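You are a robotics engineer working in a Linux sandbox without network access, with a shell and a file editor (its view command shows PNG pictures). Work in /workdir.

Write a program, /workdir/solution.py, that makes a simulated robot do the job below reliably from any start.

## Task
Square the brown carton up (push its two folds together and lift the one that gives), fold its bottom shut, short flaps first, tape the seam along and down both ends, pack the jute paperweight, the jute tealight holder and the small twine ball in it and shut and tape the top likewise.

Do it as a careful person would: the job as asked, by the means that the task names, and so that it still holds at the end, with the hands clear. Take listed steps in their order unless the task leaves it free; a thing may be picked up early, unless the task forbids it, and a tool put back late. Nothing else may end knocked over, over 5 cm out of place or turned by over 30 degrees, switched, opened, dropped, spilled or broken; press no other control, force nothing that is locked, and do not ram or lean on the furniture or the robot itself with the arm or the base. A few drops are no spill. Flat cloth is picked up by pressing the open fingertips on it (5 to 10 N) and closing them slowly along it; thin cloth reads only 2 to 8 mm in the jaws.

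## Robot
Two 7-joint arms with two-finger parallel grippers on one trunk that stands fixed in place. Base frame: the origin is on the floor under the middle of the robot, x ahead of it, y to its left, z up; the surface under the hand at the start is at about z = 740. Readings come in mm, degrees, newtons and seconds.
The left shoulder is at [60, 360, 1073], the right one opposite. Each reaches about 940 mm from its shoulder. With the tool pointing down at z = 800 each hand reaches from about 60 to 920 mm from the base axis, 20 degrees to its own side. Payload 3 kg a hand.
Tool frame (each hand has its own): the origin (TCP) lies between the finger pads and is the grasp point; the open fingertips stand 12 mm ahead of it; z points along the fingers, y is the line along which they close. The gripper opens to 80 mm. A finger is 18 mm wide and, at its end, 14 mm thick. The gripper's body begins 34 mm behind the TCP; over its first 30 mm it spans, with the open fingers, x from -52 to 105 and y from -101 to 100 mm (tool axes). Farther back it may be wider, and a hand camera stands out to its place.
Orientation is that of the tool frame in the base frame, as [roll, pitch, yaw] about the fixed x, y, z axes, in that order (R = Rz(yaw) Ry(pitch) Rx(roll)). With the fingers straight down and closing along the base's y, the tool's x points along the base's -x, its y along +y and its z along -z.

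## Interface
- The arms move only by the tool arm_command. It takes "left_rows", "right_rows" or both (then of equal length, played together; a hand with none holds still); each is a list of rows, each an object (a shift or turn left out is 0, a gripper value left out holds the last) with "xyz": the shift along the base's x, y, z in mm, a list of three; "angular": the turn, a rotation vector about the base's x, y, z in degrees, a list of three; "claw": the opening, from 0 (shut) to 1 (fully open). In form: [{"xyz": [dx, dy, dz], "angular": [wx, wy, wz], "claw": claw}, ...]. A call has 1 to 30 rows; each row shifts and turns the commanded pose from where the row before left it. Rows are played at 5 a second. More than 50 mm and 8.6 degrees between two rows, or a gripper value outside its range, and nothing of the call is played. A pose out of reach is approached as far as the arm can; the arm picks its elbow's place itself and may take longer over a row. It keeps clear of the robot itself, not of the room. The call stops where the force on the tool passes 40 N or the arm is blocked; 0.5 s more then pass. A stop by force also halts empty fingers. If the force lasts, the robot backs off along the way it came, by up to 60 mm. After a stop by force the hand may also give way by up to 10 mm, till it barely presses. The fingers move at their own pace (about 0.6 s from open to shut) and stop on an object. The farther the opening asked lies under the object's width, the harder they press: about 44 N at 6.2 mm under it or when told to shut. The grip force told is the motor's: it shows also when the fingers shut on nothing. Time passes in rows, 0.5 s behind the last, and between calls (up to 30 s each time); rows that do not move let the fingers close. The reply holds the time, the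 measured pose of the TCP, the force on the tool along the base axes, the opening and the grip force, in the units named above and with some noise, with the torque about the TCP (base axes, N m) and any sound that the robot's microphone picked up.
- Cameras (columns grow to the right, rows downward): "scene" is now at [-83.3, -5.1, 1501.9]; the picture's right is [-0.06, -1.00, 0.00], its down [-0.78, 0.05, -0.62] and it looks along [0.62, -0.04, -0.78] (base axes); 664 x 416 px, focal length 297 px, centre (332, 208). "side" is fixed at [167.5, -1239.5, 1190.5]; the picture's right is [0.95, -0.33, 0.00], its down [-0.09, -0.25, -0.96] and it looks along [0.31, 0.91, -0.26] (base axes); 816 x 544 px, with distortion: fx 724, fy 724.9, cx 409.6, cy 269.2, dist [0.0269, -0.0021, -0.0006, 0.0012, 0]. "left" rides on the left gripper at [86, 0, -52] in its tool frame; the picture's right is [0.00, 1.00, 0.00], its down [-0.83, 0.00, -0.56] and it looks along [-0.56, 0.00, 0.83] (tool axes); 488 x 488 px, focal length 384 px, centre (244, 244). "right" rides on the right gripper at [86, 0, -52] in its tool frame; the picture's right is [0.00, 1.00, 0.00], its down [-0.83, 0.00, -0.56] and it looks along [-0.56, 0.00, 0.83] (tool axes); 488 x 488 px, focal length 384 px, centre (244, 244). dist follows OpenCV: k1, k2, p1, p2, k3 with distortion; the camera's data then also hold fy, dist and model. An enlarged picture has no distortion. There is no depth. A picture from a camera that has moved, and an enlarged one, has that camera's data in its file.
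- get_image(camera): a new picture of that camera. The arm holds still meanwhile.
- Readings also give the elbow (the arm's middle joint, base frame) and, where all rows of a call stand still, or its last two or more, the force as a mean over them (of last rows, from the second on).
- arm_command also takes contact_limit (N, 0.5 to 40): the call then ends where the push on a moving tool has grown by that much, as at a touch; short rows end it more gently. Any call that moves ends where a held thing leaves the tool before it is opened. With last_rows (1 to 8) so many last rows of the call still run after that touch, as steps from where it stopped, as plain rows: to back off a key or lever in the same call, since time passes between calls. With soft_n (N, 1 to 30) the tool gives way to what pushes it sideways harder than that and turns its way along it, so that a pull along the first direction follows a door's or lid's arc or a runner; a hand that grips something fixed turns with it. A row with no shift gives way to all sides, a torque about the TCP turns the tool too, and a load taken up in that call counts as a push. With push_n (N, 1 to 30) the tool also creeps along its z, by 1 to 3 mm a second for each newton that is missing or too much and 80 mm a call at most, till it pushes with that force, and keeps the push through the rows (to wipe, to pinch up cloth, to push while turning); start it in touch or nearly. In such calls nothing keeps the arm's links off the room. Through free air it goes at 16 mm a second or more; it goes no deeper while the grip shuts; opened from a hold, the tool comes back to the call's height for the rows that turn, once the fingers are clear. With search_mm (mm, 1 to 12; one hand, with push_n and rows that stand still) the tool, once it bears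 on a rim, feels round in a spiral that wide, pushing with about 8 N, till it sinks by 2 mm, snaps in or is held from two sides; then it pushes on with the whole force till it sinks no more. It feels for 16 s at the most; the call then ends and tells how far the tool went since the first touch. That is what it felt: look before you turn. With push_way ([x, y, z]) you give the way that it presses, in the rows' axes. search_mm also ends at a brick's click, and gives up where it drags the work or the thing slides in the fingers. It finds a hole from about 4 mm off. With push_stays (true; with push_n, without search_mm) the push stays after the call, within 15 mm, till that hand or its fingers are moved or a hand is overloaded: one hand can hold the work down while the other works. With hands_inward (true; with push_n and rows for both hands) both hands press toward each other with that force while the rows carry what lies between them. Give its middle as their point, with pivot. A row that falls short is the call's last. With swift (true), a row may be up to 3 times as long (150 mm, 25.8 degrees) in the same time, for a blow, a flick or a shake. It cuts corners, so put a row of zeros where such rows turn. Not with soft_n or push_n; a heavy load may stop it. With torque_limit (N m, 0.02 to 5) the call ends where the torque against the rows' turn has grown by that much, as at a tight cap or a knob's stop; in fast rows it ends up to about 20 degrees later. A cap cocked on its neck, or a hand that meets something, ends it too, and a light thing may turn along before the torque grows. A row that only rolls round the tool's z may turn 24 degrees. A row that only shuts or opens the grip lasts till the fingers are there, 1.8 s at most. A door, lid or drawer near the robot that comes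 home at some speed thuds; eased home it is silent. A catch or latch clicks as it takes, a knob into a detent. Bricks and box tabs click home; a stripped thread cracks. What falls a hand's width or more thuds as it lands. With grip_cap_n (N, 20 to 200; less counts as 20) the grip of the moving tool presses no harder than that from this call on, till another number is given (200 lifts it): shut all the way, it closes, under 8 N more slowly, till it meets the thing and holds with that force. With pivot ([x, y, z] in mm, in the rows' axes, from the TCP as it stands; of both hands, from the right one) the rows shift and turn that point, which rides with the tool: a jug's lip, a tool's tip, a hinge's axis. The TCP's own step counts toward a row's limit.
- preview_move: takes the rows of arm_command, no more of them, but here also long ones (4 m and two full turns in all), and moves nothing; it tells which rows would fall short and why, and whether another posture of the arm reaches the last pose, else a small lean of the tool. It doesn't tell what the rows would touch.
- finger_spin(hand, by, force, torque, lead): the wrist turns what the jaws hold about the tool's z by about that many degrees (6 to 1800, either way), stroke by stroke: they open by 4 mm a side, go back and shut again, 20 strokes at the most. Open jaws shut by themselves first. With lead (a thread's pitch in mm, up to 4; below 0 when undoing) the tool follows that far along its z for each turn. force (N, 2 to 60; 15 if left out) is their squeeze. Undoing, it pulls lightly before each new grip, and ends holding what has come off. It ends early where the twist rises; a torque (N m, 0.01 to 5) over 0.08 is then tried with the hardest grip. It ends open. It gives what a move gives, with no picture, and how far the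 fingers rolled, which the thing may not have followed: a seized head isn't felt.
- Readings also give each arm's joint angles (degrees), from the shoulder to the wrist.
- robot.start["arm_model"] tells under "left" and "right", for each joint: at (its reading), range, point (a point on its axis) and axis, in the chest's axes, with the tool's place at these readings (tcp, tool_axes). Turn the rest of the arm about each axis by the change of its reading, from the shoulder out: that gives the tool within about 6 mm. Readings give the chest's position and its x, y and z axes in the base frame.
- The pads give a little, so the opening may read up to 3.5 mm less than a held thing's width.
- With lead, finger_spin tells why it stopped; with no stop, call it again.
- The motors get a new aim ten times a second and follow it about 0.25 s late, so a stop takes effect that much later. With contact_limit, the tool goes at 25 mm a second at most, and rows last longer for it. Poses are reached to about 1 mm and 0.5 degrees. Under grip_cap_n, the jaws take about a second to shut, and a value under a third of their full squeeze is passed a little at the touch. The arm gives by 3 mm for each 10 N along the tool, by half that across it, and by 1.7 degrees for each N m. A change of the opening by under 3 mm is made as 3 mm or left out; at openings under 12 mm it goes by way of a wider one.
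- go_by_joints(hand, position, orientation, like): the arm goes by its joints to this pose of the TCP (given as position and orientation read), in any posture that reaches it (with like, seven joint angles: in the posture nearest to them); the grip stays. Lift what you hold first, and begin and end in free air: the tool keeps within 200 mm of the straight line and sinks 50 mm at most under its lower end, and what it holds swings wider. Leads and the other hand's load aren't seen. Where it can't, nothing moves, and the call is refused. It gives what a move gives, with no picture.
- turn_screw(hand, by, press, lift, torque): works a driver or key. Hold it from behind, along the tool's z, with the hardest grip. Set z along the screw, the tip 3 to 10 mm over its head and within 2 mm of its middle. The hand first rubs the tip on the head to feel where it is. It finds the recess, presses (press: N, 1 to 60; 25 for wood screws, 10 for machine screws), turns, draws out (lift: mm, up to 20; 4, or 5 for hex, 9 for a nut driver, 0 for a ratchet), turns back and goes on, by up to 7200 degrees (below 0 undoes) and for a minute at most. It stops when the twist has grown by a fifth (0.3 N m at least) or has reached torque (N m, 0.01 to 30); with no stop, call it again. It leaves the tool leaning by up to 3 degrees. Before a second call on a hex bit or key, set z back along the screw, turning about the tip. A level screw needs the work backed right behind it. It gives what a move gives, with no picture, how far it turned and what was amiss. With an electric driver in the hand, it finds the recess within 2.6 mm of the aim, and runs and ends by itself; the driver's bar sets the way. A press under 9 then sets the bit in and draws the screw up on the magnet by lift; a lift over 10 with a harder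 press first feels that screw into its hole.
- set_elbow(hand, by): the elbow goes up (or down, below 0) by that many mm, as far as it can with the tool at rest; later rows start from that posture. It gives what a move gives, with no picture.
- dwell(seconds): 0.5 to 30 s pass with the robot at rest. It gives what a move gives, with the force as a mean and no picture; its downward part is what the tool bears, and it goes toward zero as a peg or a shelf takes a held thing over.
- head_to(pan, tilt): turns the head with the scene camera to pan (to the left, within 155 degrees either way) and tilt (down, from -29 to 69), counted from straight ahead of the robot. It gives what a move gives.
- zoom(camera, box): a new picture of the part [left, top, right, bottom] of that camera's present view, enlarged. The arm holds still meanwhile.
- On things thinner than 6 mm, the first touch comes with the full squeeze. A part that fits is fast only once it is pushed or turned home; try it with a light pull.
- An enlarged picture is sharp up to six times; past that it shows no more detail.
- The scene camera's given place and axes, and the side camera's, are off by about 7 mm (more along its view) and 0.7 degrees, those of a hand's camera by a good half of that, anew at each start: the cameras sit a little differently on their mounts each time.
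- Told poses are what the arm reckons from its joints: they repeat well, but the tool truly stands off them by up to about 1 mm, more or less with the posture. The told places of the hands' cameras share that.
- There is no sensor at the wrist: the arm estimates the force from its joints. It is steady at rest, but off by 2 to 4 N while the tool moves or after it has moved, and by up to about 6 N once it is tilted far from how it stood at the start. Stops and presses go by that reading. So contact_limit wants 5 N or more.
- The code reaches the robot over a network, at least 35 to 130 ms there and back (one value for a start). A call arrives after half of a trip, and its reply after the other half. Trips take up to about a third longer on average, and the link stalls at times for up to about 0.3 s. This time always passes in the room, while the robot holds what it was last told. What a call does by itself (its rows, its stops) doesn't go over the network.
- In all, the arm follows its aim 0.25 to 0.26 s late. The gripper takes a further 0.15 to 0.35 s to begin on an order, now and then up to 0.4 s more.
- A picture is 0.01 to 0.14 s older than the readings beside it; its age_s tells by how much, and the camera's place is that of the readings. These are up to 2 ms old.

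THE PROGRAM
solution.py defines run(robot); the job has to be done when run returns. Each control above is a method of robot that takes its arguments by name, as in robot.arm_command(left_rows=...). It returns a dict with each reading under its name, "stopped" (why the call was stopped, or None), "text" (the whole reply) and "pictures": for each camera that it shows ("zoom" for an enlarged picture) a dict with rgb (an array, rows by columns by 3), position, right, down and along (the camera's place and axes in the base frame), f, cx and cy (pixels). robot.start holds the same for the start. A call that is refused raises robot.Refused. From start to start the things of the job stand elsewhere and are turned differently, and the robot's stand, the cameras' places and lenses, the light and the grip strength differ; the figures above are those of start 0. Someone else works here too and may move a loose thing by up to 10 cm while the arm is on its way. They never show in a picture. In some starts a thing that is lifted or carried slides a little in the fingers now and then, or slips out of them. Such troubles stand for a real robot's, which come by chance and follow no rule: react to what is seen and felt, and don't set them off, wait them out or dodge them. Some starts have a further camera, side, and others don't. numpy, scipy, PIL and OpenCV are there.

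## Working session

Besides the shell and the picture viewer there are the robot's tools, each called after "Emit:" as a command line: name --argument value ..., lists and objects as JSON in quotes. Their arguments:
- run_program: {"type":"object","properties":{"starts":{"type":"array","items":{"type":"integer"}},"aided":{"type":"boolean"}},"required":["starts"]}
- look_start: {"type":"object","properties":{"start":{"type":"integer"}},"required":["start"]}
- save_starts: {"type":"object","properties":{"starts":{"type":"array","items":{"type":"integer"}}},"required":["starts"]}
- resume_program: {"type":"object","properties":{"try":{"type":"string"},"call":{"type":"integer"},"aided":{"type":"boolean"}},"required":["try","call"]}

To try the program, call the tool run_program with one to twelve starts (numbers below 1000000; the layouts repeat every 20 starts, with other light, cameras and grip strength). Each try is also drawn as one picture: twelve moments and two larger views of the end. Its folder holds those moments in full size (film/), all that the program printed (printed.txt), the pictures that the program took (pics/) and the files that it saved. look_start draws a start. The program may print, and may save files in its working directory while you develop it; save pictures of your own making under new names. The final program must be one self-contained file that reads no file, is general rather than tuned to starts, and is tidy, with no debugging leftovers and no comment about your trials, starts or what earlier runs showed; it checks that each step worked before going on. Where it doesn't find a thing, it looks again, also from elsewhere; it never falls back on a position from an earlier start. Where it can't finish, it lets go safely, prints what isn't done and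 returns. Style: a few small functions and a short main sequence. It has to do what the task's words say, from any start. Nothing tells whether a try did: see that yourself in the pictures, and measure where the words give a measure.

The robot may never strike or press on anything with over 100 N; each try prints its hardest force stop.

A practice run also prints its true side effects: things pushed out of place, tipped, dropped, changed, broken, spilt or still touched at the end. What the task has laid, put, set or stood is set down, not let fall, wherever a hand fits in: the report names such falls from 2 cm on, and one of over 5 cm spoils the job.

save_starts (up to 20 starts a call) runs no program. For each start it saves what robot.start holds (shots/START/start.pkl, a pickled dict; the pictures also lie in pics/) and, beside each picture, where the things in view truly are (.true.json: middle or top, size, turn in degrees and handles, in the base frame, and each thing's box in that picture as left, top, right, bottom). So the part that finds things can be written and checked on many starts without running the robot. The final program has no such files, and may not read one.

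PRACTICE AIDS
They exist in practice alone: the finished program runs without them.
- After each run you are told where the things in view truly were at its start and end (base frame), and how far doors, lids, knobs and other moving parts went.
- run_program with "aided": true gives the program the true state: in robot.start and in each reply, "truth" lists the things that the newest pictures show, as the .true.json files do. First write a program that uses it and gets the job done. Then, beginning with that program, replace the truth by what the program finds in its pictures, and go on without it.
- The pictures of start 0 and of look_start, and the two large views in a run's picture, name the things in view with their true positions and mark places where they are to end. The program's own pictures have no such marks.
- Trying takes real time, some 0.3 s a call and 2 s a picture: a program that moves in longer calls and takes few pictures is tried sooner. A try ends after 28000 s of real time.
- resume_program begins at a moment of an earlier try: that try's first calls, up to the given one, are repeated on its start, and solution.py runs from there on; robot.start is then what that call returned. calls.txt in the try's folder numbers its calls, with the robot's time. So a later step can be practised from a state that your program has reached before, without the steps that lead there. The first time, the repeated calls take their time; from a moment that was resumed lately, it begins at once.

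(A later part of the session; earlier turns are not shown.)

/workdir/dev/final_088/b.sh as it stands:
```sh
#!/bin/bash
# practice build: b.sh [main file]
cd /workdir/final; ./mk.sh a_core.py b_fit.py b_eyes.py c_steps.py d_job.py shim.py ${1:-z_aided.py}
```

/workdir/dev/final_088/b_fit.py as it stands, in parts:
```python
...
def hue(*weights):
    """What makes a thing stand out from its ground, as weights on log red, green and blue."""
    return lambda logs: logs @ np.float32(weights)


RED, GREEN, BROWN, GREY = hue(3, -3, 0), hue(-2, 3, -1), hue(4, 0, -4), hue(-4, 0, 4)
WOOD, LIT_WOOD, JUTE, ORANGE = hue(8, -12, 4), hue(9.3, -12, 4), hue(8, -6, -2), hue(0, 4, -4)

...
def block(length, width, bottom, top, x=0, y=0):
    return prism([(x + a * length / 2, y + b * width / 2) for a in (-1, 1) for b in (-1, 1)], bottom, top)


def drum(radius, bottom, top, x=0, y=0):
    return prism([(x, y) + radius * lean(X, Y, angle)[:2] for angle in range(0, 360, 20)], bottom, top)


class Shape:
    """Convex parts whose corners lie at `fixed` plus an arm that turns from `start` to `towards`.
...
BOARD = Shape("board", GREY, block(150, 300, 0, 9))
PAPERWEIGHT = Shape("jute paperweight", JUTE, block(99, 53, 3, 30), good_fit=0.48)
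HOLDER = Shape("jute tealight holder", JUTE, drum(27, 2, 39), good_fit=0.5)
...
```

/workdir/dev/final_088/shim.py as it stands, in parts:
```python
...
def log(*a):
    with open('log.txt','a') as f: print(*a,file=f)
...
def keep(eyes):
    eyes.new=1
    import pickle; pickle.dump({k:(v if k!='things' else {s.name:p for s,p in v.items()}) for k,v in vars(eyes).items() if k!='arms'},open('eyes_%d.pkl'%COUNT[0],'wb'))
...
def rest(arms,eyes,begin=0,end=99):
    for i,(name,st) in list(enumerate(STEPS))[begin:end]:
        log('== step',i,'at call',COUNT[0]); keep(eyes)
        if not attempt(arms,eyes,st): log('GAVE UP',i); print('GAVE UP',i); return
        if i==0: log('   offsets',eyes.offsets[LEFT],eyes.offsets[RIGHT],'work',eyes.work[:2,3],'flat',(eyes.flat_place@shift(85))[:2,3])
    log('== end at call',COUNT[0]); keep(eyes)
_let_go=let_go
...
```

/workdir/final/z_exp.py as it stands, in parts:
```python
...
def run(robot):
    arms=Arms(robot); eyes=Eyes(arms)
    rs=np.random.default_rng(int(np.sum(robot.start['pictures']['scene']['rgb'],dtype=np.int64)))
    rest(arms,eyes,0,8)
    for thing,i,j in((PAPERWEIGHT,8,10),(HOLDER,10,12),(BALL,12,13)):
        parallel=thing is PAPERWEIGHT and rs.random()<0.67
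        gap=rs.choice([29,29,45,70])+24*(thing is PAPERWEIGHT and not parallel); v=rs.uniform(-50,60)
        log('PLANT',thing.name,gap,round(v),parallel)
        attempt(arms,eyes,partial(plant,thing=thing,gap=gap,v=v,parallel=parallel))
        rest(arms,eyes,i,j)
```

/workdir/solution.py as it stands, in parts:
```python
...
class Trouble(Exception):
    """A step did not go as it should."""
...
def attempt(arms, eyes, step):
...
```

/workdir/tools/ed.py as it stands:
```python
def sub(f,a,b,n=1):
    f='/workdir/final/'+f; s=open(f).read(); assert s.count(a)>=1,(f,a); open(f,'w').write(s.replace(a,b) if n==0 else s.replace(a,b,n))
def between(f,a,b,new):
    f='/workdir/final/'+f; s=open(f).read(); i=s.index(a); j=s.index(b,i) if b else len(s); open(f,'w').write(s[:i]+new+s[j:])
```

```bash
cd /workdir && cat > /tmp/e4.py <<'E'
exec(open('tools/ed.py').read())
sub('b_fit.py','WOOD, LIT_WOOD, JUTE, ORANGE = hue(8, -12, 4), hue(9.3, -12, 4), hue(8, -6, -2), hue(0, 4, -4)',
 'WOOD, LIT_WOOD, ORANGE = hue(8, -12, 4), hue(9.3, -12, 4), hue(0, 4, -4)\nLIGHT, DARK, PINK = hue(1, 4, -2), hue(-1, -4, 2), hue(4, -6, 2)')
between('b_fit.py','PAPERWEIGHT = Shape',None,'''PAPERWEIGHT = Shape("jute paperweight", LIGHT, block(100, 54, 14, 32), rest=Shape("flower", PINK, drum(16, 33, 33)))
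HOLDER = Shape("jute tealight holder", DARK, drum(21.5, 40, 40), rest=Shape("rim", LIGHT, drum(27.5, 12, 40)))
BALL = Shape("small twine ball", GREEN, np.vstack([drum(27, 15, 27), drum(17, 3, 39)]), good_fit=0.24)
''')
sub('z_exp.py','''    rest(arms,eyes,0,8)
''','''    k=int(np.sum(robot.start['pictures']['scene']['rgb'],dtype=np.int64))%7; k=(1,2,3,4,5,7,10)[k]; n=[0]; ff=follow_folds
    def broken(arms,flat,stages,**pace):
        for st in stages:
            ff(arms,flat,[st],**pace); n[0]+=1
            if n[0]==k: log('ABORT after',k); raise Trouble('practice')
    globals()['follow_folds']=broken
    if not rest(arms,eyes,0,8): return
''')
sub('z_exp.py','''        attempt(arms,eyes,partial(plant,thing=thing,gap=gap,v=v,parallel=parallel))
        rest(arms,eyes,i,j)''','''        if not attempt(arms,eyes,partial(plant,thing=thing,gap=gap,v=v,parallel=parallel)) or not rest(arms,eyes,i,j): return''')
sub('shim.py',"    log('== end at call',COUNT[0]); keep(eyes)","    log('== end at call',COUNT[0]); keep(eyes); return True")
E
python3 /tmp/e4.py; grep -n JUTE final/*.py; final/b.sh z_exp.py; python3 -c "import ast;ast.parse(open('solution.py').read())"
```

```text
(no output)
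```

Emit:
run_program --starts '[116,107,122,113,105,100]' --aided true

```text
start 116: the program ran to its end; ended at 541 s after 351 calls; force stops 2, the hardest at 43 N; side effects: none; picture: runs/091_start116/film.png
truly, at the start (base frame, mm): jute paperweight middle [619.0, 150.0, 765.0], turned 123.0 degrees; brown carton inside top [363.0, -162.0, 828.0], turned -78.0 degrees; jute tealight holder middle [703.0, 204.0, 769.0], turned 123.0 degrees; small twine ball middle [535.0, 96.0, 770.0], turned 123.0 degrees; project board middle [619.0, 150.0, 744.0], turned 123.0 degrees; brown carton back top flap middle [533.0, -301.0, 752.0], turned to 0.0 degrees (shut 90.0, open 0.0); brown carton right top flap middle [537.0, -336.0, 745.0], turned to -0.0 degrees (shut 90.0, open 0.0); brown carton back wall middle [442.0, -320.0, 752.0], turned to 178.0 degrees (shut 90.0, open 0.0); brown carton front top flap middle [499.0, -134.0, 742.0], turned to 0.0 degrees (shut 90.0, open 0.0); carton leaflet middle [784.0, -266.0, 873.0], turned -105.0 degrees; brown carton left top flap middle [488.0, -101.0, 749.0], turned to 0.0 degrees (shut 90.0, open 0.0); brown carton right wall middle [449.0, -354.0, 745.0], turned to 2.0 degrees (shut 90.0, open 0.0); brown carton left wall middle [400.0, -119.0, 749.0], turned to 2.0 degrees (shut 90.0, open 0.0); brown carton back bottom flap middle [350.0, -339.0, 752.0], turned to 0.0 degrees (shut 90.0, open 0.0); brown carton right bottom flap middle [361.0, -372.0, 745.0], turned to -0.0 degrees (shut 90.0, open 0.0); brown carton front bottom flap middle [315.0, -172.0, 742.0], turned to 0.0 degrees (shut 90.0, open 0.0)
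truly, at the end (base frame, mm): brown carton middle [396.0, -332.0, 743.0], turned -86.0 degrees; jute paperweight middle [619.0, 150.0, 765.0], turned 123.0 degrees; brown carton inside top [351.0, -336.0, 829.0], turned -86.0 degrees; jute tealight holder middle [703.0, 204.0, 769.0], turned 123.0 degrees; small twine ball middle [535.0, 96.0, 770.0], turned 123.0 degrees; brown carton right bottom flap middle [321.0, -543.0, 744.0], turned to -0.0 degrees (shut 90.0, open 0.0); brown carton back bottom flap middle [315.0, -509.0, 751.0], turned to 0.4 degrees (shut 90.0, open 0.0); brown carton right wall middle [411.0, -537.0, 744.0], turned to 2.0 degrees (shut 90.0, open 0.0); brown carton back wall middle [408.0, -502.0, 751.0], turned to 178.0 degrees (shut 90.0, open 0.0); red tape gun middle [471.0, -666.0, 769.0], turned -19.0 degrees; brown carton right top flap middle [501.0, -530.0, 744.0], turned to 0.2 degrees (shut 90.0, open 0.0); brown carton back top flap middle [502.0, -495.0, 751.0], turned to 0.2 degrees (shut 90.0, open 0.0); brown carton front bottom flap middle [302.0, -339.0, 743.0], turned to 0.2 degrees (shut 90.0, open 0.0); lining kit tray middle [610.0, 658.0, 758.0], turned -90.0 degrees; brown carton left bottom flap middle [304.0, -304.0, 750.0], turned to 0.1 degrees (shut 90.0, open 0.0); brown carton left wall middle [393.0, -297.0, 750.0], turned to 2.0 degrees (shut 90.0, open 0.0)
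truly, parts that move: brown carton back top flap turns from 90 (shut) to 0 (open) degrees: 0 at the start, 0 to 0.2 on the way, 0.2 at the end; brown carton right top flap turns from 90 (shut) to 0 (open) degrees: -0 at the start, -0 to 0.2 on the way, 0.2 at the end; brown carton back wall turns from 90 (shut) to 0 (open) degrees: 178 at the start, 115 to 178 on the way, 178 at the end; brown carton front top flap turns from 90 (shut) to 0 (open) degrees: 0 at the start, 0 to 0.1 on the way, 0.1 at the end; brown carton left top flap turns from 90 (shut) to 0 (open) degrees: 0 at the start, 0 to 0.2 on the way, 0.2 at the end; brown carton right wall turns from 90 (shut) to 0 (open) degrees: 2 at the start, 2 to 65 on the way, 2 at the end; brown carton left wall turns from 90 (shut) to 0 (open) degrees: 2 at the start, 2 to 65 on the way, 2 at the end; brown carton back bottom flap turns from 90 (shut) to 0 (open) degrees: 0 at the start, 0 to 0.4 on the way, 0.4 at the end
Trouble: practice.
Trouble: the arm was stopped (stopped in row 30 (right hand): the force on the tool passed its limit at 40 N (the readings are from after the stop); the commanded pose is now the measured one).
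Trouble: the arm was stopped (stopped in row 1 (right hand): the force on the tool passed its limit at 43 N (the readings are from after the stop); the commanded pose is now the measured one).
Trouble: the opened carton was not found.
Trouble: the opened carton was not found.
Trouble: the opened carton was not found.
Trouble: the opened carton was not found.
Trouble: the opened carton was not found.
GAVE UP 2

start 107: the program ran to its end; ended at 1324 s after 719 calls; force stops 5, the hardest at 57 N; side effects: none; picture: runs/091_start107/film.png
truly, at the start (base frame, mm): brown carton middle [470.0, -140.0, 742.0], turned -90.0 degrees; jute paperweight middle [566.0, 148.0, 765.0], turned 98.0 degrees; brown carton inside top [425.0, -140.0, 828.0], turned -90.0 degrees; jute tealight holder middle [665.0, 162.0, 769.0], turned 98.0 degrees; small twine ball middle [467.0, 134.0, 770.0], turned 98.0 degrees; brown carton back top flap middle [564.0, -310.0, 752.0], turned to 0.0 degrees (shut 90.0, open 0.0); brown carton right top flap middle [560.0, -345.0, 745.0], turned to -0.0 degrees (shut 90.0, open 0.0); brown carton back wall middle [470.0, -310.0, 752.0], turned to 178.0 degrees (shut 90.0, open 0.0); carton leaflet middle [765.0, -195.0, 873.0], turned -90.0 degrees; brown carton right wall middle [470.0, -345.0, 745.0], turned to 2.0 degrees (shut 90.0, open 0.0); red tape gun middle [500.0, -530.0, 769.0], turned 0.0 degrees; brown carton front top flap middle [564.0, -140.0, 742.0], turned to 0.0 degrees (shut 90.0, open 0.0); brown carton back bottom flap middle [376.0, -310.0, 752.0], turned to 0.0 degrees (shut 90.0, open 0.0); brown carton right bottom flap middle [380.0, -345.0, 745.0], turned to -0.0 degrees (shut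 90.0, open 0.0); project board middle [566.0, 148.0, 744.0], turned 98.0 degrees; brown carton left top flap middle [560.0, -105.0, 749.0], turned to 0.0 degrees (shut 90.0, open 0.0)
truly, at the end (base frame, mm): brown carton middle [480.0, -165.0, 792.0], turned -94.0 degrees; jute paperweight middle [394.0, -142.0, 771.0], turned 178.0 degrees; brown carton inside top [393.0, -159.0, 748.0], turned -94.0 degrees; jute tealight holder middle [410.0, -232.0, 767.0], turned 77.0 degrees; small twine ball middle [467.0, 134.0, 770.0], turned 98.0 degrees; red tape gun middle [501.0, -531.0, 769.0], turned 0.0 degrees; brown carton right top flap middle [385.0, -284.0, 882.0], turned to -1.5 degrees (shut 90.0, open 0.0); brown carton right wall middle [384.0, -283.0, 792.0], turned to 87.9 degrees (shut 90.0, open 0.0); lining kit tray middle [610.0, 708.0, 758.0], turned -90.0 degrees
truly, parts that move: brown carton back top flap turns from 90 (shut) to 0 (open) degrees: 0 at the start, -2.8 to 1.6 on the way, -1.5 at the end; brown carton right top flap turns from 90 (shut) to 0 (open) degrees: -0 at the start, -7 to 6 on the way, -1.5 at the end; brown carton back wall turns from 90 (shut) to 0 (open) degrees: 178 at the start, 48.2 to 178 on the way, 92.1 at the end; brown carton right wall turns from 90 (shut) to 0 (open) degrees: 2 at the start, 2 to 131.8 on the way, 87.9 at the end; brown carton front top flap turns from 90 (shut) to 0 (open) degrees: 0 at the start, 0 to 1.2 on the way, 0.1 at the end; brown carton back bottom flap turns from 90 (shut) to 0 (open) degrees: 0 at the start, -0.3 to 90.3 on the way, 89.9 at the end; brown carton right bottom flap turns from 90 (shut) to 0 (open) degrees: -0 at the start, -0.2 to 126.6 on the way, 89.7 at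 the end; brown carton left top flap turns from 90 (shut) to 0 (open) degrees: 0 at the start, -0.8 to 1.2 on the way, -0.7 at the end
Trouble: practice.
Trouble: the carton did not open.
Trouble: the carton did not open.
Trouble: the right hand fell short.
Trouble: the arm was stopped (stopped in row 2 (right hand): the held thing left the tool; the commanded pose is now the measured one).
Trouble: the arm was stopped (stopped in row 18 (left hand): the force on the tool passed its limit at 57 N (the readings are from after the stop); the commanded pose is now the measured one).
Trouble: the arm was stopped (stopped in row 11 (left hand): the force on the tool passed its limit at 43 N (the readings are from after the stop); the commanded pose is now the measured one).
Trouble: the arm was stopped (stopped in row 11 (left hand): the force on the tool passed its limit at 43 N (the readings are from after the stop); the commanded pose is now the measured one).
Trouble: the arm was stopped (stopped in row 11 (left hand): the force on the tool passed its limit at 45 N (the readings are from after the stop); the commanded pose is now the measured one).
Trouble: the arm was stopped (stopped in row 11 (left hand): the force on the tool passed its limit at 46 N (the readings are from after the stop); the commanded pose is now the measured one).
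GAVE UP 11

start 122: the program ran to its end; ended at 531 s after 283 calls; force stops 0; side effects: none; picture: runs/091_start122/film.png
truly, at the start (base frame, mm): brown carton middle [409.0, -45.0, 742.0], turned -104.0 degrees; jute paperweight middle [472.0, 290.0, 765.0], turned -45.0 degrees; brown carton inside top [366.0, -34.0, 828.0], turned -104.0 degrees; jute tealight holder middle [401.0, 219.0, 769.0], turned -45.0 degrees; small twine ball middle [542.0, 361.0, 770.0], turned -45.0 degrees; carton leaflet middle [683.0, -96.0, 873.0], turned -89.0 degrees; brown carton left top flap middle [505.0, -33.0, 749.0], turned to 0.0 degrees (shut 90.0, open 0.0); brown carton front top flap middle [500.0, -68.0, 742.0], turned to 0.0 degrees (shut 90.0, open 0.0); project board middle [472.0, 290.0, 744.0], turned -45.0 degrees; brown carton left wall middle [418.0, -11.0, 749.0], turned to 2.0 degrees (shut 90.0, open 0.0); brown carton back top flap middle [459.0, -233.0, 752.0], turned to 0.0 degrees (shut 90.0, open 0.0); brown carton back wall middle [368.0, -210.0, 752.0], turned to 178.0 degrees (shut 90.0, open 0.0); brown carton left bottom flap middle [331.0, 11.0, 749.0], turned to 0.0 degrees (shut 90.0, open 0.0); brown carton front bottom flap middle [318.0, -22.0, 742.0], turned to 0.0 degrees (shut 90.0, open 0.0); brown carton back bottom flap middle [277.0, -187.0, 752.0], turned to 0.0 degrees (shut 90.0, open 0.0); red tape gun middle [478.0, -407.0, 769.0], turned -7.0 degrees
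truly, at the end (base frame, mm): brown carton middle [359.0, -156.0, 742.0], turned -98.0 degrees; jute paperweight middle [472.0, 290.0, 765.0], turned -45.0 degrees; brown carton inside top [315.0, -149.0, 828.0], turned -98.0 degrees; jute tealight holder middle [401.0, 219.0, 769.0], turned -45.0 degrees; small twine ball middle [542.0, 361.0, 770.0], turned -45.0 degrees; brown carton right top flap middle [419.0, -366.0, 773.0], turned to 1.2 degrees (shut 90.0, open 0.0); brown carton right wall middle [330.0, -354.0, 772.0], turned to 20.9 degrees (shut 90.0, open 0.0); brown carton back top flap middle [429.0, -326.0, 807.0], turned to -0.9 degrees (shut 90.0, open 0.0); red tape gun middle [478.0, -407.0, 769.0], turned -7.0 degrees; brown carton back wall middle [336.0, -313.0, 806.0], turned to 159.1 degrees (shut 90.0, open 0.0); brown carton right bottom flap middle [241.0, -341.0, 773.0], turned to 0.6 degrees (shut 90.0, open 0.0); brown carton back bottom flap middle [243.0, -299.0, 806.0], turned to 0.2 degrees (shut 90.0, open 0.0); lining kit tray middle [560.0, 808.0, 758.0], turned -90.0 degrees
truly, parts that move: brown carton left top flap turns from 90 (shut) to 0 (open) degrees: 0 at the start, -0.8 to 0 on the way, -0.8 at the end; brown carton front top flap turns from 90 (shut) to 0 (open) degrees: 0 at the start, 0 to 1.2 on the way, 1.1 at the end; brown carton left wall turns from 90 (shut) to 0 (open) degrees: 2 at the start, 2 to 65 on the way, 20.9 at the end; brown carton back top flap turns from 90 (shut) to 0 (open) degrees: 0 at the start, -0.9 to 0 on the way, -0.9 at the end; brown carton back wall turns from 90 (shut) to 0 (open) degrees: 178 at the start, 115 to 178 on the way, 159.1 at the end; brown carton left bottom flap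 turns from 90 (shut) to 0 (open) degrees: 0 at the start, -0.8 to 0 on the way, -0.8 at the end; brown carton front bottom flap turns from 90 (shut) to 0 (open) degrees: 0 at the start, 0 to 1.8 on the way, 1.1 at the end; brown carton back bottom flap turns from 90 (shut) to 0 (open) degrees: 0 at the start, 0 to 0.2 on the way, 0.2 at the end
Trouble: practice.
Trouble: the carton did not open.
Trouble: the carton did not open.
Trouble: the carton did not open.
Trouble: the carton did not open.
GAVE UP 1

start 113: the program ran to its end; ended at 567 s after 308 calls; force stops 0; side effects: none; picture: runs/091_start113/film.png
truly, at the start (base frame, mm): jute paperweight middle [645.0, 162.0, 765.0], turned 138.0 degrees; brown carton inside top [478.0, -185.0, 828.0], turned -85.0 degrees; jute tealight holder middle [712.0, 236.0, 769.0], turned 138.0 degrees; small twine ball middle [577.0, 87.0, 770.0], turned 138.0 degrees; brown carton back wall middle [537.0, -351.0, 752.0], turned to 178.0 degrees (shut 90.0, open 0.0); brown carton back bottom flap middle [444.0, -359.0, 752.0], turned to 0.0 degrees (shut 90.0, open 0.0); brown carton right wall middle [540.0, -386.0, 745.0], turned to 2.0 degrees (shut 90.0, open 0.0); project board middle [645.0, 162.0, 744.0], turned 138.0 degrees; brown carton right bottom flap middle [451.0, -393.0, 745.0], turned to -0.0 degrees (shut 90.0, open 0.0); brown carton back top flap middle [631.0, -342.0, 752.0], turned to 0.0 degrees (shut 90.0, open 0.0); brown carton right top flap middle [630.0, -378.0, 745.0], turned to -0.0 degrees (shut 90.0, open 0.0); brown carton front bottom flap middle [429.0, -189.0, 742.0], turned to 0.0 degrees (shut 90.0, open 0.0); brown carton left wall middle [520.0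, -146.0, 749.0], turned to 2.0 degrees (shut 90.0, open 0.0); brown carton left bottom flap middle [430.0, -154.0, 749.0], turned to 0.0 degrees (shut 90.0, open 0.0); brown carton front top flap middle [616.0, -173.0, 742.0], turned to 0.0 degrees (shut 90.0, open 0.0); brown carton left top flap middle [609.0, -139.0, 749.0], turned to 0.0 degrees (shut 90.0, open 0.0)
truly, at the end (base frame, mm): brown carton middle [471.0, -350.0, 742.0], turned -82.0 degrees; jute paperweight middle [645.0, 162.0, 765.0], turned 138.0 degrees; brown carton inside top [427.0, -357.0, 829.0], turned -82.0 degrees; jute tealight holder middle [712.0, 236.0, 769.0], turned 138.0 degrees; small twine ball middle [577.0, 87.0, 770.0], turned 138.0 degrees; brown carton back bottom flap middle [400.0, -519.0, 811.0], turned to 0.3 degrees (shut 90.0, open 0.0); brown carton right bottom flap middle [410.0, -560.0, 774.0], turned to -0.1 degrees (shut 90.0, open 0.0); brown carton back wall middle [493.0, -506.0, 812.0], turned to 157.2 degrees (shut 90.0, open 0.0); brown carton right wall middle [499.0, -548.0, 775.0], turned to 22.8 degrees (shut 90.0, open 0.0); brown carton back top flap middle [586.0, -492.0, 812.0], turned to 0.2 degrees (shut 90.0, open 0.0); brown carton right top flap middle [588.0, -535.0, 776.0], turned to 0.8 degrees (shut 90.0, open 0.0); brown carton left bottom flap middle [376.0, -321.0, 778.0], turned to -0.0 degrees (shut 90.0, open 0.0); brown carton front bottom flap middle [379.0, -364.0, 742.0], turned to 1.0 degrees (shut 90.0, open 0.0); red tape gun middle [601.0, -627.0, 769.0], turned -13.0 degrees; brown carton left wall middle [465.0, -308.0, 779.0], turned to 22.8 degrees (shut 90.0, open 0.0)
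truly, parts that move: brown carton back wall turns from 90 (shut) to 0 (open) degrees: 178 at the start, 99.1 to 178 on the way, 157.2 at the end; brown carton back bottom flap turns from 90 (shut) to 0 (open) degrees: 0 at the start, 0 to 0.3 on the way, 0.3 at the end; brown carton right wall turns from 90 (shut) to 0 (open) degrees: 2 at the start, 2 to 80.9 on the way, 22.8 at the end; brown carton right bottom flap turns from 90 (shut) to 0 (open) degrees: -0 at the start, -0.1 to -0 on the way, -0.1 at the end; brown carton back top flap turns from 90 (shut) to 0 (open) degrees: 0 at the start, 0 to 0.2 on the way, 0.2 at the end; brown carton right top flap turns from 90 (shut) to 0 (open) degrees: -0 at the start, -0.1 to 0.8 on the way, 0.8 at the end; brown carton front bottom flap turns from 90 (shut) to 0 (open) degrees: 0 at the start, 0 to 1 on the way, 1 at the end; brown carton left wall turns from 90 (shut) to 0 (open) degrees: 2 at the start, 2 to 80.9 on the way, 22.8 at the end
Trouble: practice.
Trouble: the carton did not open.
Trouble: the carton did not open.
Trouble: the carton did not open.
Trouble: the carton did not open.
GAVE UP 1

start 105: the program ran to its end; ended at 1198 s after 680 calls; force stops 0; side effects: none; picture: runs/091_start105/film.png
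truly, at the start (base frame, mm): brown carton middle [637.0, -209.0, 742.0], turned -89.0 degrees; jute paperweight middle [703.0, 113.0, 765.0], turned -158.0 degrees; brown carton inside top [592.0, -210.0, 828.0], turned -89.0 degrees; jute tealight holder middle [666.0, 206.0, 769.0], turned -158.0 degrees; small twine ball middle [741.0, 21.0, 770.0], turned -158.0 degrees; brown carton back bottom flap middle [546.0, -381.0, 752.0], turned to 0.0 degrees (shut 90.0, open 0.0); brown carton front bottom flap middle [543.0, -211.0, 742.0], turned to 0.0 degrees (shut 90.0, open 0.0); brown carton back wall middle [639.0, -379.0, 752.0], turned to 178.0 degrees (shut 90.0, open 0.0); brown carton left bottom flap middle [546.0, -176.0, 749.0], turned to 0.0 degrees (shut 90.0, open 0.0); project board middle [703.0, 113.0, 744.0], turned -158.0 degrees; brown carton left wall middle [636.0, -174.0, 749.0], turned to 2.0 degrees (shut 90.0, open 0.0); brown carton back top flap middle [733.0, -378.0, 752.0], turned to 0.0 degrees (shut 90.0, open 0.0); brown carton front top flap middle [730.0, -208.0, 742.0], turned to 0.0 degrees (shut 90.0, open 0.0); brown carton left top flap middle [726.0, -173.0, 749.0], turned to 0.0 degrees (shut 90.0, open 0.0)
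truly, at the end (base frame, mm): brown carton middle [673.0, -164.0, 792.0], turned -90.0 degrees; jute paperweight middle [581.0, 70.0, 767.0], turned -179.0 degrees; brown carton inside top [586.0, -165.0, 748.0], turned -90.0 degrees; jute tealight holder middle [666.0, 206.0, 769.0], turned -158.0 degrees; small twine ball middle [741.0, 20.0, 770.0], turned -158.0 degrees; brown carton right top flap middle [586.0, -288.0, 882.0], turned to 0.4 degrees (shut 90.0, open 0.0)
truly, parts that move: brown carton back bottom flap turns from 90 (shut) to 0 (open) degrees: 0 at the start, -1.4 to 90.3 on the way, 90.2 at the end; brown carton front bottom flap turns from 90 (shut) to 0 (open) degrees: 0 at the start, -0.4 to 90.3 on the way, 90.2 at the end; brown carton back wall turns from 90 (shut) to 0 (open) degrees: 178 at the start, 47.6 to 178 on the way, 90.9 at the end; brown carton left bottom flap turns from 90 (shut) to 0 (open) degrees: 0 at the start, -3.5 to 126.6 on the way, 89.9 at the end; brown carton left wall turns from 90 (shut) to 0 (open) degrees: 2 at the start, 2 to 132.4 on the way, 89.1 at the end; brown carton back top flap turns from 90 (shut) to 0 (open) degrees: 0 at the start, -0.5 to 1.8 on the way, 0.8 at the end; brown carton front top flap turns from 90 (shut) to 0 (open) degrees: 0 at the start, -0.1 to 1.3 on the way, 0.7 at the end; brown carton left top flap turns from 90 (shut) to 0 (open) degrees: 0 at the start, 0 to 0.6 on the way, 0.2 at the end
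Trouble: practice.
Trouble: the jute paperweight lay too near the carton.
Trouble: the jute paperweight could not be made out.
Trouble: the jute paperweight could not be made out.
Trouble: the jute paperweight could not be made out.
Trouble: the jute paperweight could not be made out.
GAVE UP 8

start 100: the program ran to its end; ended at 460 s after 248 calls; force stops 2, the hardest at 44 N; side effects: none; picture: runs/091_start100/film.png
truly, at the start (base frame, mm): jute paperweight middle [496.0, 182.0, 765.0], turned 20.0 degrees; brown carton inside top [503.0, -156.0, 828.0], turned -83.0 degrees; jute tealight holder middle [530.0, 88.0, 769.0], turned 20.0 degrees; small twine ball middle [462.0, 276.0, 770.0], turned 20.0 degrees; project board middle [496.0, 182.0, 744.0], turned 20.0 degrees; brown carton back bottom flap middle [474.0, -331.0, 752.0], turned to 0.0 degrees (shut 90.0, open 0.0); brown carton back wall middle [567.0, -319.0, 752.0], turned to 178.0 degrees (shut 90.0, open 0.0); brown carton front bottom flap middle [454.0, -162.0, 742.0], turned to 0.0 degrees (shut 90.0, open 0.0); brown carton left bottom flap middle [454.0, -127.0, 749.0], turned to 0.0 degrees (shut 90.0, open 0.0); brown carton left wall middle [543.0, -116.0, 749.0], turned to 2.0 degrees (shut 90.0, open 0.0); brown carton right bottom flap middle [482.0, -365.0, 745.0], turned to -0.0 degrees (shut 90.0, open 0.0); brown carton right wall middle [572.0, -355.0, 745.0], turned to 2.0 degrees (shut 90.0, open 0.0); brown carton back top flap middle [661.0, -308.0, 752.0], turned to 0.0 degrees (shut 90.0, open 0.0); brown carton front top flap middle [640.0, -140.0, 742.0], turned to 0.0 degrees (shut 90.0, open 0.0); brown carton left top flap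 middle [632.0, -105.0, 749.0], turned to 0.0 degrees (shut 90.0, open 0.0); brown carton right top flap middle [661.0, -344.0, 745.0], turned to -0.0 degrees (shut 90.0, open 0.0)
truly, at the end (base frame, mm): brown carton middle [459.0, -269.0, 743.0], turned -94.0 degrees; jute paperweight middle [496.0, 182.0, 765.0], turned 20.0 degrees; brown carton inside top [413.0, -265.0, 829.0], turned -94.0 degrees; jute tealight holder middle [530.0, 88.0, 769.0], turned 20.0 degrees; small twine ball middle [462.0, 276.0, 770.0], turned 20.0 degrees; brown carton back bottom flap middle [354.0, -416.0, 816.0], turned to 0.5 degrees (shut 90.0, open 0.0); brown carton back wall middle [447.0, -422.0, 818.0], turned to 155.2 degrees (shut 90.0, open 0.0); brown carton right bottom flap middle [355.0, -460.0, 778.0], turned to 0.4 degrees (shut 90.0, open 0.0); brown carton right wall middle [445.0, -466.0, 779.0], turned to 24.8 degrees (shut 90.0, open 0.0); red tape gun middle [484.0, -567.0, 769.0], turned 0.0 degrees; brown carton back top flap middle [541.0, -429.0, 819.0], turned to 0.3 degrees (shut 90.0, open 0.0); brown carton right top flap middle [534.0, -472.0, 781.0], turned to 0.6 degrees (shut 90.0, open 0.0); lining kit tray middle [610.0, 708.0, 758.0], turned -90.0 degrees
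truly, parts that move: brown carton back bottom flap turns from 90 (shut) to 0 (open) degrees: 0 at the start, 0 to 0.5 on the way, 0.5 at the end; brown carton back wall turns from 90 (shut) to 0 (open) degrees: 178 at the start, 114.1 to 178 on the way, 155.2 at the end; brown carton front bottom flap turns from 90 (shut) to 0 (open) degrees: 0 at the start, 0 to 0.8 on the way, 0.8 at the end; brown carton left bottom flap turns from 90 (shut) to 0 (open) degrees: 0 at the start, 0 to 0.1 on the way, 0.1 at the end; brown carton left wall turns from 90 (shut) to 0 (open) degrees: 2 at the start, 2 to 65.9 on the way, 24.8 at the end; brown carton right bottom flap turns from 90 (shut) to 0 (open) degrees: -0 at the start, -0.1 to 0.4 on the way, 0.4 at the end; brown carton right wall turns from 90 (shut) to 0 (open) degrees: 2 at the start, 2 to 65.9 on the way, 24.8 at the end; brown carton back top flap turns from 90 (shut) to 0 (open) degrees: 0 at the start, 0 to 0.3 on the way, 0.3 at the end
Trouble: practice.
Trouble: the arm was stopped (stopped in row 2 (right hand): the force on the tool passed its limit at 43 N (the readings are from after the stop); the commanded pose is now the measured one).
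Trouble: the arm was stopped (stopped in row 2 (right hand): the force on the tool passed its limit at 44 N (the readings are from after the stop); the commanded pose is now the measured one).
Trouble: the carton did not open.
Trouble: the carton did not open.
GAVE UP 1
```

```bash
cd /workdir && grep -H ABORT runs/091*/log.txt; for s in 122 107; do echo "--- $s"; awk '/^ABORT/{p=1} /did not open/{if(p)n++} p&&n<1' runs/091_start$s/log.txt | grep -v "let_go\|dwe\| get\|look\|slant\|go_" | sed 's/ arm / /; s/ w6[34].[0-9]//g' | cut -c1-150 | head -15; done; echo 107 third; awk '/did not open/{n++} n==2' runs/091_start107/log.txt | grep -v "let_go\|dwe\| get\|look\|slant\|go_" | sed 's/ arm / /; s/ w6[34].[0-9]//g' | cut -c1-150 | head -12
```

```text
runs/091_start100/log.txt:ABORT after 4
runs/091_start105/log.txt:ABORT after 4
runs/091_start107/log.txt:ABORT after 5
runs/091_start113/log.txt:ABORT after 5
runs/091_start116/log.txt:ABORT after 4
runs/091_start122/log.txt:ABORT after 4
--- 122
ABORT after 4
TROUBLE practice
   fit opened carton 0.56 [ 369. -111.  738.  -95.   24.] err [-3.6  2.5 -2.2 -0.2  2.8]
108 square_up:630 L[382 30 781] F[1 2 1] R[343 -406 840] F[0 2 1] | C[373 -114 744] y-95 t2
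109 square_up:630 L[382 30 754] F[0 3 1] R[342 -407 812] F[1 1 0] | C[373 -114 744] y-95 t2
110 follow_folds:614 L[380 10 754] F[0 2 0] R[345 -387 848] F[0 0 -2] | C[369 -121 743] y-96 t2
111 follow_folds:614 L[379 1 762] F[1 2 0] R[343 -400 843] F[1 2 1] | C[367 -127 743] y-97 t2
112 follow_folds:614 L[378 -20 781] F[0 1 0] R[343 -413 853] F[0 0 -2] | C[367 -127 743] y-97 t2
113 follow_folds:614 L[376 -48 812] F[-1 2 2] R[342 -422 868] F[0 0 0] | C[367 -127 743] y-97 t2
114 follow_folds:614 L[374 -65 832] F[0 2 0] R[343 -409 887] F[-1 0 -1] | C[367 -127 743] y-97 t2
115 follow_folds:614 L[373 -81 851] F[0 3 0] R[344 -394 901] F[-1 0 0] | C[367 -127 743] y-97 t2
116 follow_folds:614 L[372 -91 869] F[-1 4 1] R[347 -366 912] F[0 -1 -1] | C[367 -127 743] y-97 t2
117 follow_folds:614 L[371 -102 884] F[-1 3 1] R[350 -331 917] F[-1 -1 -1] | C[367 -127 743] y-97 t2
118 square_up:639 L[424 -28 884] F[-1 4 1] R[365 -250 917] F[1 0 -2] | C[367 -127 743] y-97 t2
120 follow_folds:614 L[429 -10 853] F[-1 3 1] R[364 -252 911] F[0 0 0] | C[367 -127 743] y-97 t2
--- 107
ABORT after 5
TROUBLE practice
   fit opened carton 0.58 [ 450. -236.  740.  -90.   27.] err [ 0.2 -0.6 -0.1 -0.9  2.3]
   fit opened carton 0.54 [ 450. -233.  740.  -90.   27.] err [ 0.2  1.9  0.2 -1.4  1.9]
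112 square_up:630 L[451 -92 769] F[1 1 1] R[447 -526 834] F[0 0 2] | rw=25 C[450 -235 742] y-89 t0
113 square_up:630 L[451 -92 755] F[0 0 -1] R[447 -526 820] F[0 -2 2] | rw=25 C[450 -235 742] y-89 t0
114 follow_folds:614 L[451 -111 754] F[0 2 0] R[447 -502 855] F[-2 -3 0] | rw=27 C[450 -242 742] y-90 t0
115 follow_folds:614 L[451 -121 762] F[0 0 0] R[447 -516 850] F[0 -1 2] | rw=28 C[450 -251 743] y-90 t1
116 follow_folds:614 L[451 -141 781] F[1 1 0] R[447 -535 852] F[-1 -1 0] | rw=28 C[450 -251 743] y-90 t1
117 follow_folds:614 L[451 -169 813] F[1 1 0] R[447 -544 867] F[0 -1 0] | rw=28 C[450 -251 743] y-90 t1
118 follow_folds:614 L[451 -185 833] F[-1 2 0] R[447 -531 886] F[0 -2 0] | rw=28 C[450 -251 743] y-90 t1
119 follow_folds:614 L[451 -203 852] F[-1 1 0] R[448 -515 901] F[0 -2 0] | rw=28 C[450 -251 743] y-90 t1
120 follow_folds:614 L[451 -213 869] F[1 0 0] R[447 -487 911] F[-1 -1 0] | rw=28 C[450 -251 743] y-90 t1
121 follow_folds:614 L[451 -223 885] F[1 2 -2] R[447 -452 916] F[-2 -2 0] | rw=28 C[450 -251 743] y-90 t1
122 square_up:639 L[505 -129 885] F[-2 1 -1] R[444 -351 917] F[-1 -2 0] | rw=28 C[450 -251 743] y-90 t1
107 third
TROUBLE the carton did not open
   fit opened carton 0.51 [ 448. -268.  745.  -92.   33.] err [-1.3  0.8  5.  -1.7  1.9]
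200 square_up:630 L[452 -127 782] F[0 -1 0] R[439 -551 864] F[0 -2 0] | rw=31 C[449 -269 744] y-90 t1
201 square_up:630 L[452 -127 754] F[0 0 0] R[440 -551 838] F[-2 -4 0] | rw=31 C[449 -269 744] y-90 t1
202 follow_folds:614 L[452 -144 754] F[0 8 -2] R[441 -526 873] F[-1 -8 4] | rw=44 C[444 -275 742] y-92 t0
203 follow_folds:614 L[451 -153 761] F[-1 9 -1] R[441 -541 868] F[-1 -8 5] | rw=44 C[443 -284 746] y-92 t2
204 follow_folds:614 L[451 -174 781] F[-1 10 2] R[440 -570 857] F[1 -7 5] | rtf=6 rw=44 C[444 -304 757] y-91 t7
205 follow_folds:614 L[450 -201 814] F[0 10 0] R[439 -578 871] F[-1 -6 4] | rtf=3 rw=59 C[442 -329 774] y-91 t15
206 follow_folds:614 L[450 -218 834] F[1 11 2] R[440 -567 890] F[-1 -8 5] | rw=74 C[443 -342 784] y-91 t21
207 follow_folds:614 L[449 -235 854] F[0 12 4] R[441 -551 905] F[-2 -5 6] | C[442 -355 794] y-91 t26
208 follow_folds:614 L[449 -245 872] F[1 9 3] R[442 -523 916] F[-3 -6 10] | rw=106 C[442 -361 804] y-91 t31
209 follow_folds:614 L[449 -256 887] F[0 9 3] R[442 -487 922] F[-3 -4 11] | rw=123 C[442 -368 812] y-91 t36
```

```bash
cd /workdir && awk '/^ABORT/{p=1} p' runs/091_start116/log.txt | grep -v "dwe\| get\|look\|slant\|go_\|search" | sed 's/ arm / /; s/ w6[34].[0-9]//g' | grep -n "" | awk -F'|' '{k=$2; if (k!=p || /TROUB|fit|step/) print; p=k}' | cut -c1-160 | sed -n '1,48p'
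```

```text
2:TROUBLE practice
3:138 let_go:1123 R[403 -456 865] F[0 0 0] w79.9 | rw=65 C[396 -222 773] y-88 t14
4:139 let_go:1124 R[403 -464 894] F[1 -3 0] w79.9 | rw=56 C[397 -225 789] y-88 t7
5:140 let_go:1126 R[403 -463 1080] F[-1 -2 -2] w79.9 | rw=13 C[394 -249 742] y-88 t0
6:142 let_go:1126 R[350 -600 1080] F[-1 0 1] w79.9 | C[394 -249 742] y-88 t0
9:146 let_go:1126 L[393 -83 1080] F[1 0 -2] w79.9 | rw=13 C[394 -249 742] y-88 t0
11:   fit opened carton 0.60 [ 394. -250.  745.  -88.   13.] err [-0.  -0.6  5.  -0.5 -0.1]
12:   fit opened carton 0.51 [ 395. -248.  743.  -89.   13.] err [ 1.   0.5  3.3 -0.8  0.4]
13:155 square_up:630 L[393 -108 778] F[1 -1 -2] R[402 -554 807] F[-2 -2 4] | rw=13 C[394 -249 742] y-88 t0 STOP stopped in row 30 (right hand): the force on the
14:TROUBLE the was stopped (stopped in row 30 (right hand): the force on the tool passed its limit at 40 N (the readings are from after the stop); the commanded
15:157 let_go:1123 R[402 -554 807] F[-1 -2 2] w79.9 | rw=13 C[394 -249 742] y-88 t0
23:   fit opened carton 0.52 [ 395. -248.  743.  -89.   13.] err [ 1.   0.8  3.  -0.9  0.5]
24:171 square_up:630 L[392 -108 769] F[2 0 0] R[401 -556 806] F[-4 0 22] | rw=13 C[394 -249 742] y-88 t0
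25:172 square_up:630 L[392 -108 760] F[2 -2 -3] R[408 -560 804] F[0 -2 2] | rw=13 C[394 -249 742] y-88 t0 STOP stopped in row 1 (right hand): the force on the t
26:TROUBLE the was stopped (stopped in row 1 (right hand): the force on the tool passed its limit at 43 N (the readings are from after the stop); the commanded 
27:174 let_go:1123 R[406 -560 804] F[0 -2 2] w79.6 | rw=13 C[394 -249 742] y-88 t0
35:   fit opened carton 0.51 [ 395. -248.  743.  -89.   13.] err [ 1.1  0.7  3.3 -0.9  0.5]
36:188 square_up:630 L[393 -107 769] F[-2 0 -1] R[400 -554 797] F[0 -1 1] | rw=13 C[394 -249 742] y-88 t0
38:190 follow_folds:614 L[392 -126 755] F[1 2 0] R[401 -540 821] F[0 -2 0] | rw=13 C[394 -256 742] y-88 t0
39:191 follow_folds:614 L[392 -136 762] F[-1 0 -3] R[400 -546 828] F[2 0 1] | rw=15 C[395 -267 746] y-87 t2
40:192 follow_folds:614 L[392 -157 782] F[0 1 -2] R[400 -550 852] F[0 -2 0] | rw=18 C[397 -288 756] y-86 t7
41:193 follow_folds:614 L[393 -184 814] F[3 1 -2] R[400 -559 867] F[1 1 1] | rw=20 C[397 -314 772] y-86 t15
42:194 follow_folds:614 L[392 -201 834] F[0 -1 -1] R[400 -546 886] F[1 -3 0] | rw=21 C[397 -326 782] y-86 t20
43:195 follow_folds:614 L[392 -218 852] F[2 -1 -2] R[401 -530 901] F[0 -2 0] | rw=24 C[397 -341 792] y-86 t25
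44:196 follow_folds:614 L[392 -227 869] F[0 0 -2] R[400 -503 911] F[2 -2 0] | rw=29 C[397 -346 801] y-86 t29
45:197 follow_folds:614 L[392 -239 885] F[0 0 -2] R[398 -468 917] F[1 -2 2] | C[396 -332 743] y-86 t0
59:   fit opened carton 0.39 [ 417. -334.  735.  -87.   89.] err [21.2 -1.7 -5.  -0.7 86.7]
60:   fit opened carton 0.39 [ 418. -332.  735.  -87.   82.] err [21.9 -0.2 -4.8 -0.5 80. ]
61:== step 2 at call 219
62:   fit opened carton 0.37 [ 416. -333.  735.  -86.   84.] err [20.2 -0.7 -5.  -0.4 82.4]
63:223 push_left:656 L[357 -239 1181] F[0 -1 -1] w79.9 | C[396 -332 743] y-86 t0
68:   fit opened carton 0.25 [ 410. -253.  739.  -87.   65.] err [14.3 79.3 -0.7 -0.6 62.9]
69:235 find:422 L[353 -106 1188] F[0 1 0] w79.9 | C[396 -332 743] y-86 t0
71:   fit opened carton 0.29 [ 348. -298.  740.  -92.   39.] err [-48.   33.9   0.   -6.2  37.4]
72:   fit opened carton 0.24 [ 345. -226.  740.  -90.   82.] err [-50.8 106.1   0.   -3.7  79.5]
73:   fit opened carton 0.31 [ 345. -333.  740.  -93.   39.] err [-51.   -1.2   0.   -7.2  37.4]
74:TROUBLE the opened carton was not found
75:245 let_go:1123 R[351 -600 1081] F[0 -1 2] w79.6 | C[396 -332 743] y-86 t0
83:   fit opened carton 0.23 [ 403. -253.  737.  -87.   39.] err [ 7.3 78.9 -3.  -0.7 37.4]
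84:259 find:422 L[354 -105 1188] F[0 0 -2] w79.9 | C[396 -332 743] y-86 t0
86:   fit opened carton 0.29 [ 348. -299.  740.  -92.   39.] err [-48.   32.5   0.   -6.4  37.4]
87:   fit opened carton 0.24 [ 345. -228.  740.  -91.   83.] err [-50.7 104.2   0.   -4.6  81. ]
88:   fit opened carton 0.31 [ 345. -330.  740.  -94.   40.] err [-51.    1.6   0.   -7.9  38.1]
89:TROUBLE the opened carton was not found
90:269 let_go:1123 R[350 -600 1080] F[-1 -2 1] w79.6 | C[396 -332 743] y-86 t0
98:   fit opened carton 0.24 [ 408. -252.  735.  -87.   57.] err [11.9 79.6 -5.  -0.8 54.5]
99:283 find:422 L[353 -105 1188] F[0 -2 0] w79.9 | C[396 -332 743] y-86 t0
101:   fit opened carton 0.28 [ 356. -317.  740.  -99.   46.] err [-40.4  15.2   0.  -13.3  43.7]
```

```bash
cd /workdir && for s in 105 107; do echo "--- $s"; awk '/^PLANT/{p=1} p' runs/091_start$s/log.txt | grep -v "dwe\| get\|look\|slant\|go_\|search\|let_go\|plant:\|find:\|open carton" | sed 's/ arm / /; s/ rw=8[89]//; s/ t90//' | cut -c1-170 | sed -n '1,42p'; done
```

```text
--- 105
PLANT jute paperweight 70 -4 True
   fit jute paperweight 0.71 [702. 113. 753.  22.   0.] err [-0.9 -0.2  3.5  0.3  0. ]
   pressed 8.9 g 26.8 T [18 -4 24]
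== step 8 at call 467
   fit jute paperweight 0.64 [580.  28. 744.   1.   0.] err [-1.5 -0.1 -1.5  0.   0. ]
474 draw_clear:1052 L[580 43 791] F[0 -2 -1] w20.2 | C[673 -164 792] y-90
476 draw_clear:1054 L[580 44 788] F[-1 0 0] w20.2 | C[673 -164 792] y-90
477 draw_clear:1054 L[580 44 786] F[0 -1 -1] w20.2 | C[673 -164 792] y-90
478 draw_clear:1054 L[580 44 786] F[0 0 4] w20.3 | C[673 -164 792] y-90
   pressed 7.8 g 0.1 T [ 7 28  2]
479 draw_clear:1055 L[579 98 783] F[0 -2 -1] w20.2 | C[673 -164 792] y-90
480 draw_clear:1056 L[579 98 974] F[1 0 -1] w20.2 | C[673 -164 792] y-90
TROUBLE the jute paperweight lay too near the carton
   fit jute paperweight 0.18 [567. 107. 735. -89.   0.] err [-13.5  36.9  -5.  -90.    0. ]
   fit jute paperweight 0.46 [ 473. -166.  740.  -23.    0.] err [-107.6 -235.9    0.   -23.8    0. ]
   fit jute paperweight 0.18 [ 522. -239.  735.  -90.    0.] err [ -59.  -308.7   -5.    89.     0. ]
   fit jute paperweight 0.46 [ 473. -164.  740.   14.    0.] err [-107.7 -233.8    0.    12.8    0. ]
   fit jute paperweight 0.19 [ 522. -237.  735.   90.    0.] err [ -59.2 -306.9   -5.    89.     0. ]
   fit jute paperweight 0.48 [ 471. -167.  740.   -2.    0.] err [-109.5 -236.9    0.    -3.1    0. ]
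   fit jute paperweight 0.21 [ 522. -239.  735.  -90.    0.] err [ -59.  -308.8   -5.    89.2    0. ]
   fit jute paperweight 0.44 [ 473. -171.  740.  -28.    0.] err [-107.7 -240.6    0.   -29.2    0. ]
TROUBLE the jute paperweight could not be made out
   fit jute paperweight 0.18 [567. 107. 735. -89.   0.] err [-13.9  36.9  -5.   90.    0. ]
   fit jute paperweight 0.46 [ 474. -167.  740.  -27.    0.] err [-107.1 -237.2    0.   -27.5    0. ]
   fit jute paperweight 0.18 [ 522. -240.  735.  -90.    0.] err [ -58.8 -309.8   -5.    88.8    0. ]
   fit jute paperweight 0.46 [ 473. -165.  740.   -2.    0.] err [-108.3 -234.9    0.    -2.5    0. ]
   fit jute paperweight 0.18 [ 522. -237.  735.   88.    0.] err [ -59.  -307.4   -5.    87.5    0. ]
   fit jute paperweight 0.46 [ 473. -165.  740.   15.    0.] err [-107.8 -235.5    0.    14.4    0. ]
   fit jute paperweight 0.19 [ 522. -238.  735.   90.    0.] err [ -59.  -307.9   -5.    88.8    0. ]
   fit jute paperweight 0.46 [ 473. -165.  740.  -18.    0.] err [-107.8 -234.8    0.   -19.2    0. ]
TROUBLE the jute paperweight could not be made out
   fit jute paperweight 0.17 [567. 107. 735. -89.   0.] err [-13.7  37.   -5.  -90.    0. ]
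   fit jute paperweight 0.44 [ 471. -167.  740.   -3.    0.] err [-109.8 -237.5    0.    -3.6    0. ]
   fit jute paperweight 0.21 [ 522. -240.  735.  -90.    0.] err [ -58.9 -309.8   -5.    89.1    0. ]
   fit jute paperweight 0.47 [ 471. -167.  740.   -2.    0.] err [-109.7 -237.4    0.    -2.6    0. ]
   fit jute paperweight 0.20 [ 522. -239.  735.  -90.    0.] err [ -59.1 -308.8   -5.    89.3    0. ]
   fit jute paperweight 0.47 [ 473. -167.  740.   15.    0.] err [-108.2 -237.2    0.    14.3    0. ]
   fit jute paperweight 0.18 [ 522. -239.  735.   90.    0.] err [ -59.1 -309.    -5.    88.7    0. ]
   fit jute paperweight 0.46 [ 474. -166.  740.  -20.    0.] err [-106.9 -236.3    0.   -21.2    0. ]
TROUBLE the jute paperweight could not be made out
   fit jute paperweight 0.17 [567. 107. 735. -89.   0.] err [-14.   36.9  -5.   89.7   0. ]
   fit jute paperweight 0.48 [ 472. -167.  740.   -3.    0.] err [-109.1 -237.2    0.    -4.     0. ]
--- 107
PLANT jute paperweight 53 45 False
   fit jute paperweight 0.69 [562. 148. 752. -82.   0.] err [-4.  -0.3  3.2  0.1  0. ]
   pressed 3.0 g 24.1 T [ 12 -17  -6]
== step 8 at call 583
   fit jute paperweight 0.58 [427.   2. 746. -91.   0.] err [-4.5 -0.7  1.3 -1.7  0. ]
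   grip 30 0 41
590 pack:1069 L[428 3 898] F[0 1 0] w80.0 | C[471 -173 792] y-91
591 pack:1070 L[427 3 769] F[1 1 -1] w80.0 | C[471 -173 792] y-91
592 pack:1071 L[427 3 769] F[0 1 0] w52.4 | C[471 -173 792] y-91
593 pack:1074 L[406 -174 988] F[0 1 -3] w52.4 | C[471 -173 792] y-91
595 pack:1076 L[407 -155 802] F[1 -1 -1] w52.4 | pap[402 -155 795] C[471 -173 792] y-91
596 pack:1077 L[407 -156 799] F[0 0 -1] w52.4 | pap[402 -156 792] C[471 -173 792] y-91
597 pack:1077 L[407 -156 798] F[-1 2 4] w52.4 | pap[402 -156 792] C[471 -173 792] y-91
   pressed 5.8 g 22.6 T [  4 -11  19]
598 pack:1084 L[407 -156 798] F[0 1 0] w62.3 | pap[385 -159 762] C[471 -173 792] y-91
599 pack:1085 L[406 -176 1008] F[0 1 -2] w62.3 | pap[385 -159 762] C[471 -173 792] y-91
== step 9 at call 599
600 push_aside:1092 L[406 -176 818] F[0 0 1] w0.0 | pap[385 -159 762] C[471 -173 792] y-91
601 push_aside:1093 L[408 -180 786] F[1 -3 19] w0.0 | rtf=-7 pap[389 -139 763] C[473 -174 792] y-92
602 push_aside:1095 L[409 -180 787] F[0 1 -1] w79.6 | pap[387 -130 763] C[474 -176 792] y-92
603 push_aside:1097 L[409 -180 788] F[0 2 1] w59.6 | pap[387 -132 764] C[474 -176 792] y-92
604 push_aside:1098 L[406 -176 1007] F[2 2 -1] w59.6 | pap[387 -131 763] C[474 -176 792] y-92
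== end at call 604
PLANT jute tealight holder 70 -45 False
   fit jute tealight holder 0.78 [667. 162. 746. -23.   0.] err [ 2.1 -0.3 -2.6  0.   0. ]
   fit jute tealight holder 0.94 [663. 162. 749. -23.   0.] err [-2.1 -0.2  0.   0.   0. ]
   pressed 17.5 g 23.8 T [-28 -18  16]
== step 10 at call 631
   fit jute tealight holder 0.76 [349.  14. 740. -50.   0.] err [-1.4  0.1 -5.   0.   0. ]
   grip -5 -10 11
638 pack:1069 L[348 14 897] F[1 1 -1] w80.0 | pap[387 -131 763] C[474 -176 792] y-92
639 pack:1070 L[348 14 768] F[0 2 0] w80.0 | pap[387 -131 763] C[474 -176 792] y-92
640 pack:1071 L[348 14 768] F[-1 2 0] w55.0 | pap[387 -131 763] C[474 -176 792] y-92
641 pack:1074 L[407 -181 988] F[-1 1 -1] w55.0 | pap[387 -131 763] C[474 -176 792] y-92
643 pack:1076 L[409 -202 793] F[-1 5 18] w55.0 | rtf=-4 pap[389 -145 774] tea[410 -201 785] C[474 -182 792] y-93
   pressed 0.0 g 26.8 T [-16   1  34]
644 pack:1084 L[409 -201 793] F[1 2 0] w61.9 | pap[390 -129 763] tea[410 -199 766] C[474 -184 792] y-93
645 pack:1085 L[408 -180 1008] F[1 2 0] w62.1 | pap[390 -129 763] tea[410 -199 766] C[474 -184 792] y-93
== step 11 at call 645
646 push_aside:1092 L[408 -181 818] F[0 0 0] w0.0 | pap[390 -129 763] tea[410 -199 766] C[474 -184 792] y-93
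647 push_aside:1093 L[408 -182 783] F[2 3 1] w1.6 | rtf=-4 pap[388 -145 771] tea[407 -229 767] C[474 -164 792] y-92 STOP stopped in row 18 (left hand): the force on the t
TROUBLE the was stopped (stopped in row 18 (left hand): the force on the tool passed its limit at 57 N (the readings are from after the stop); the commanded pose is now t
```

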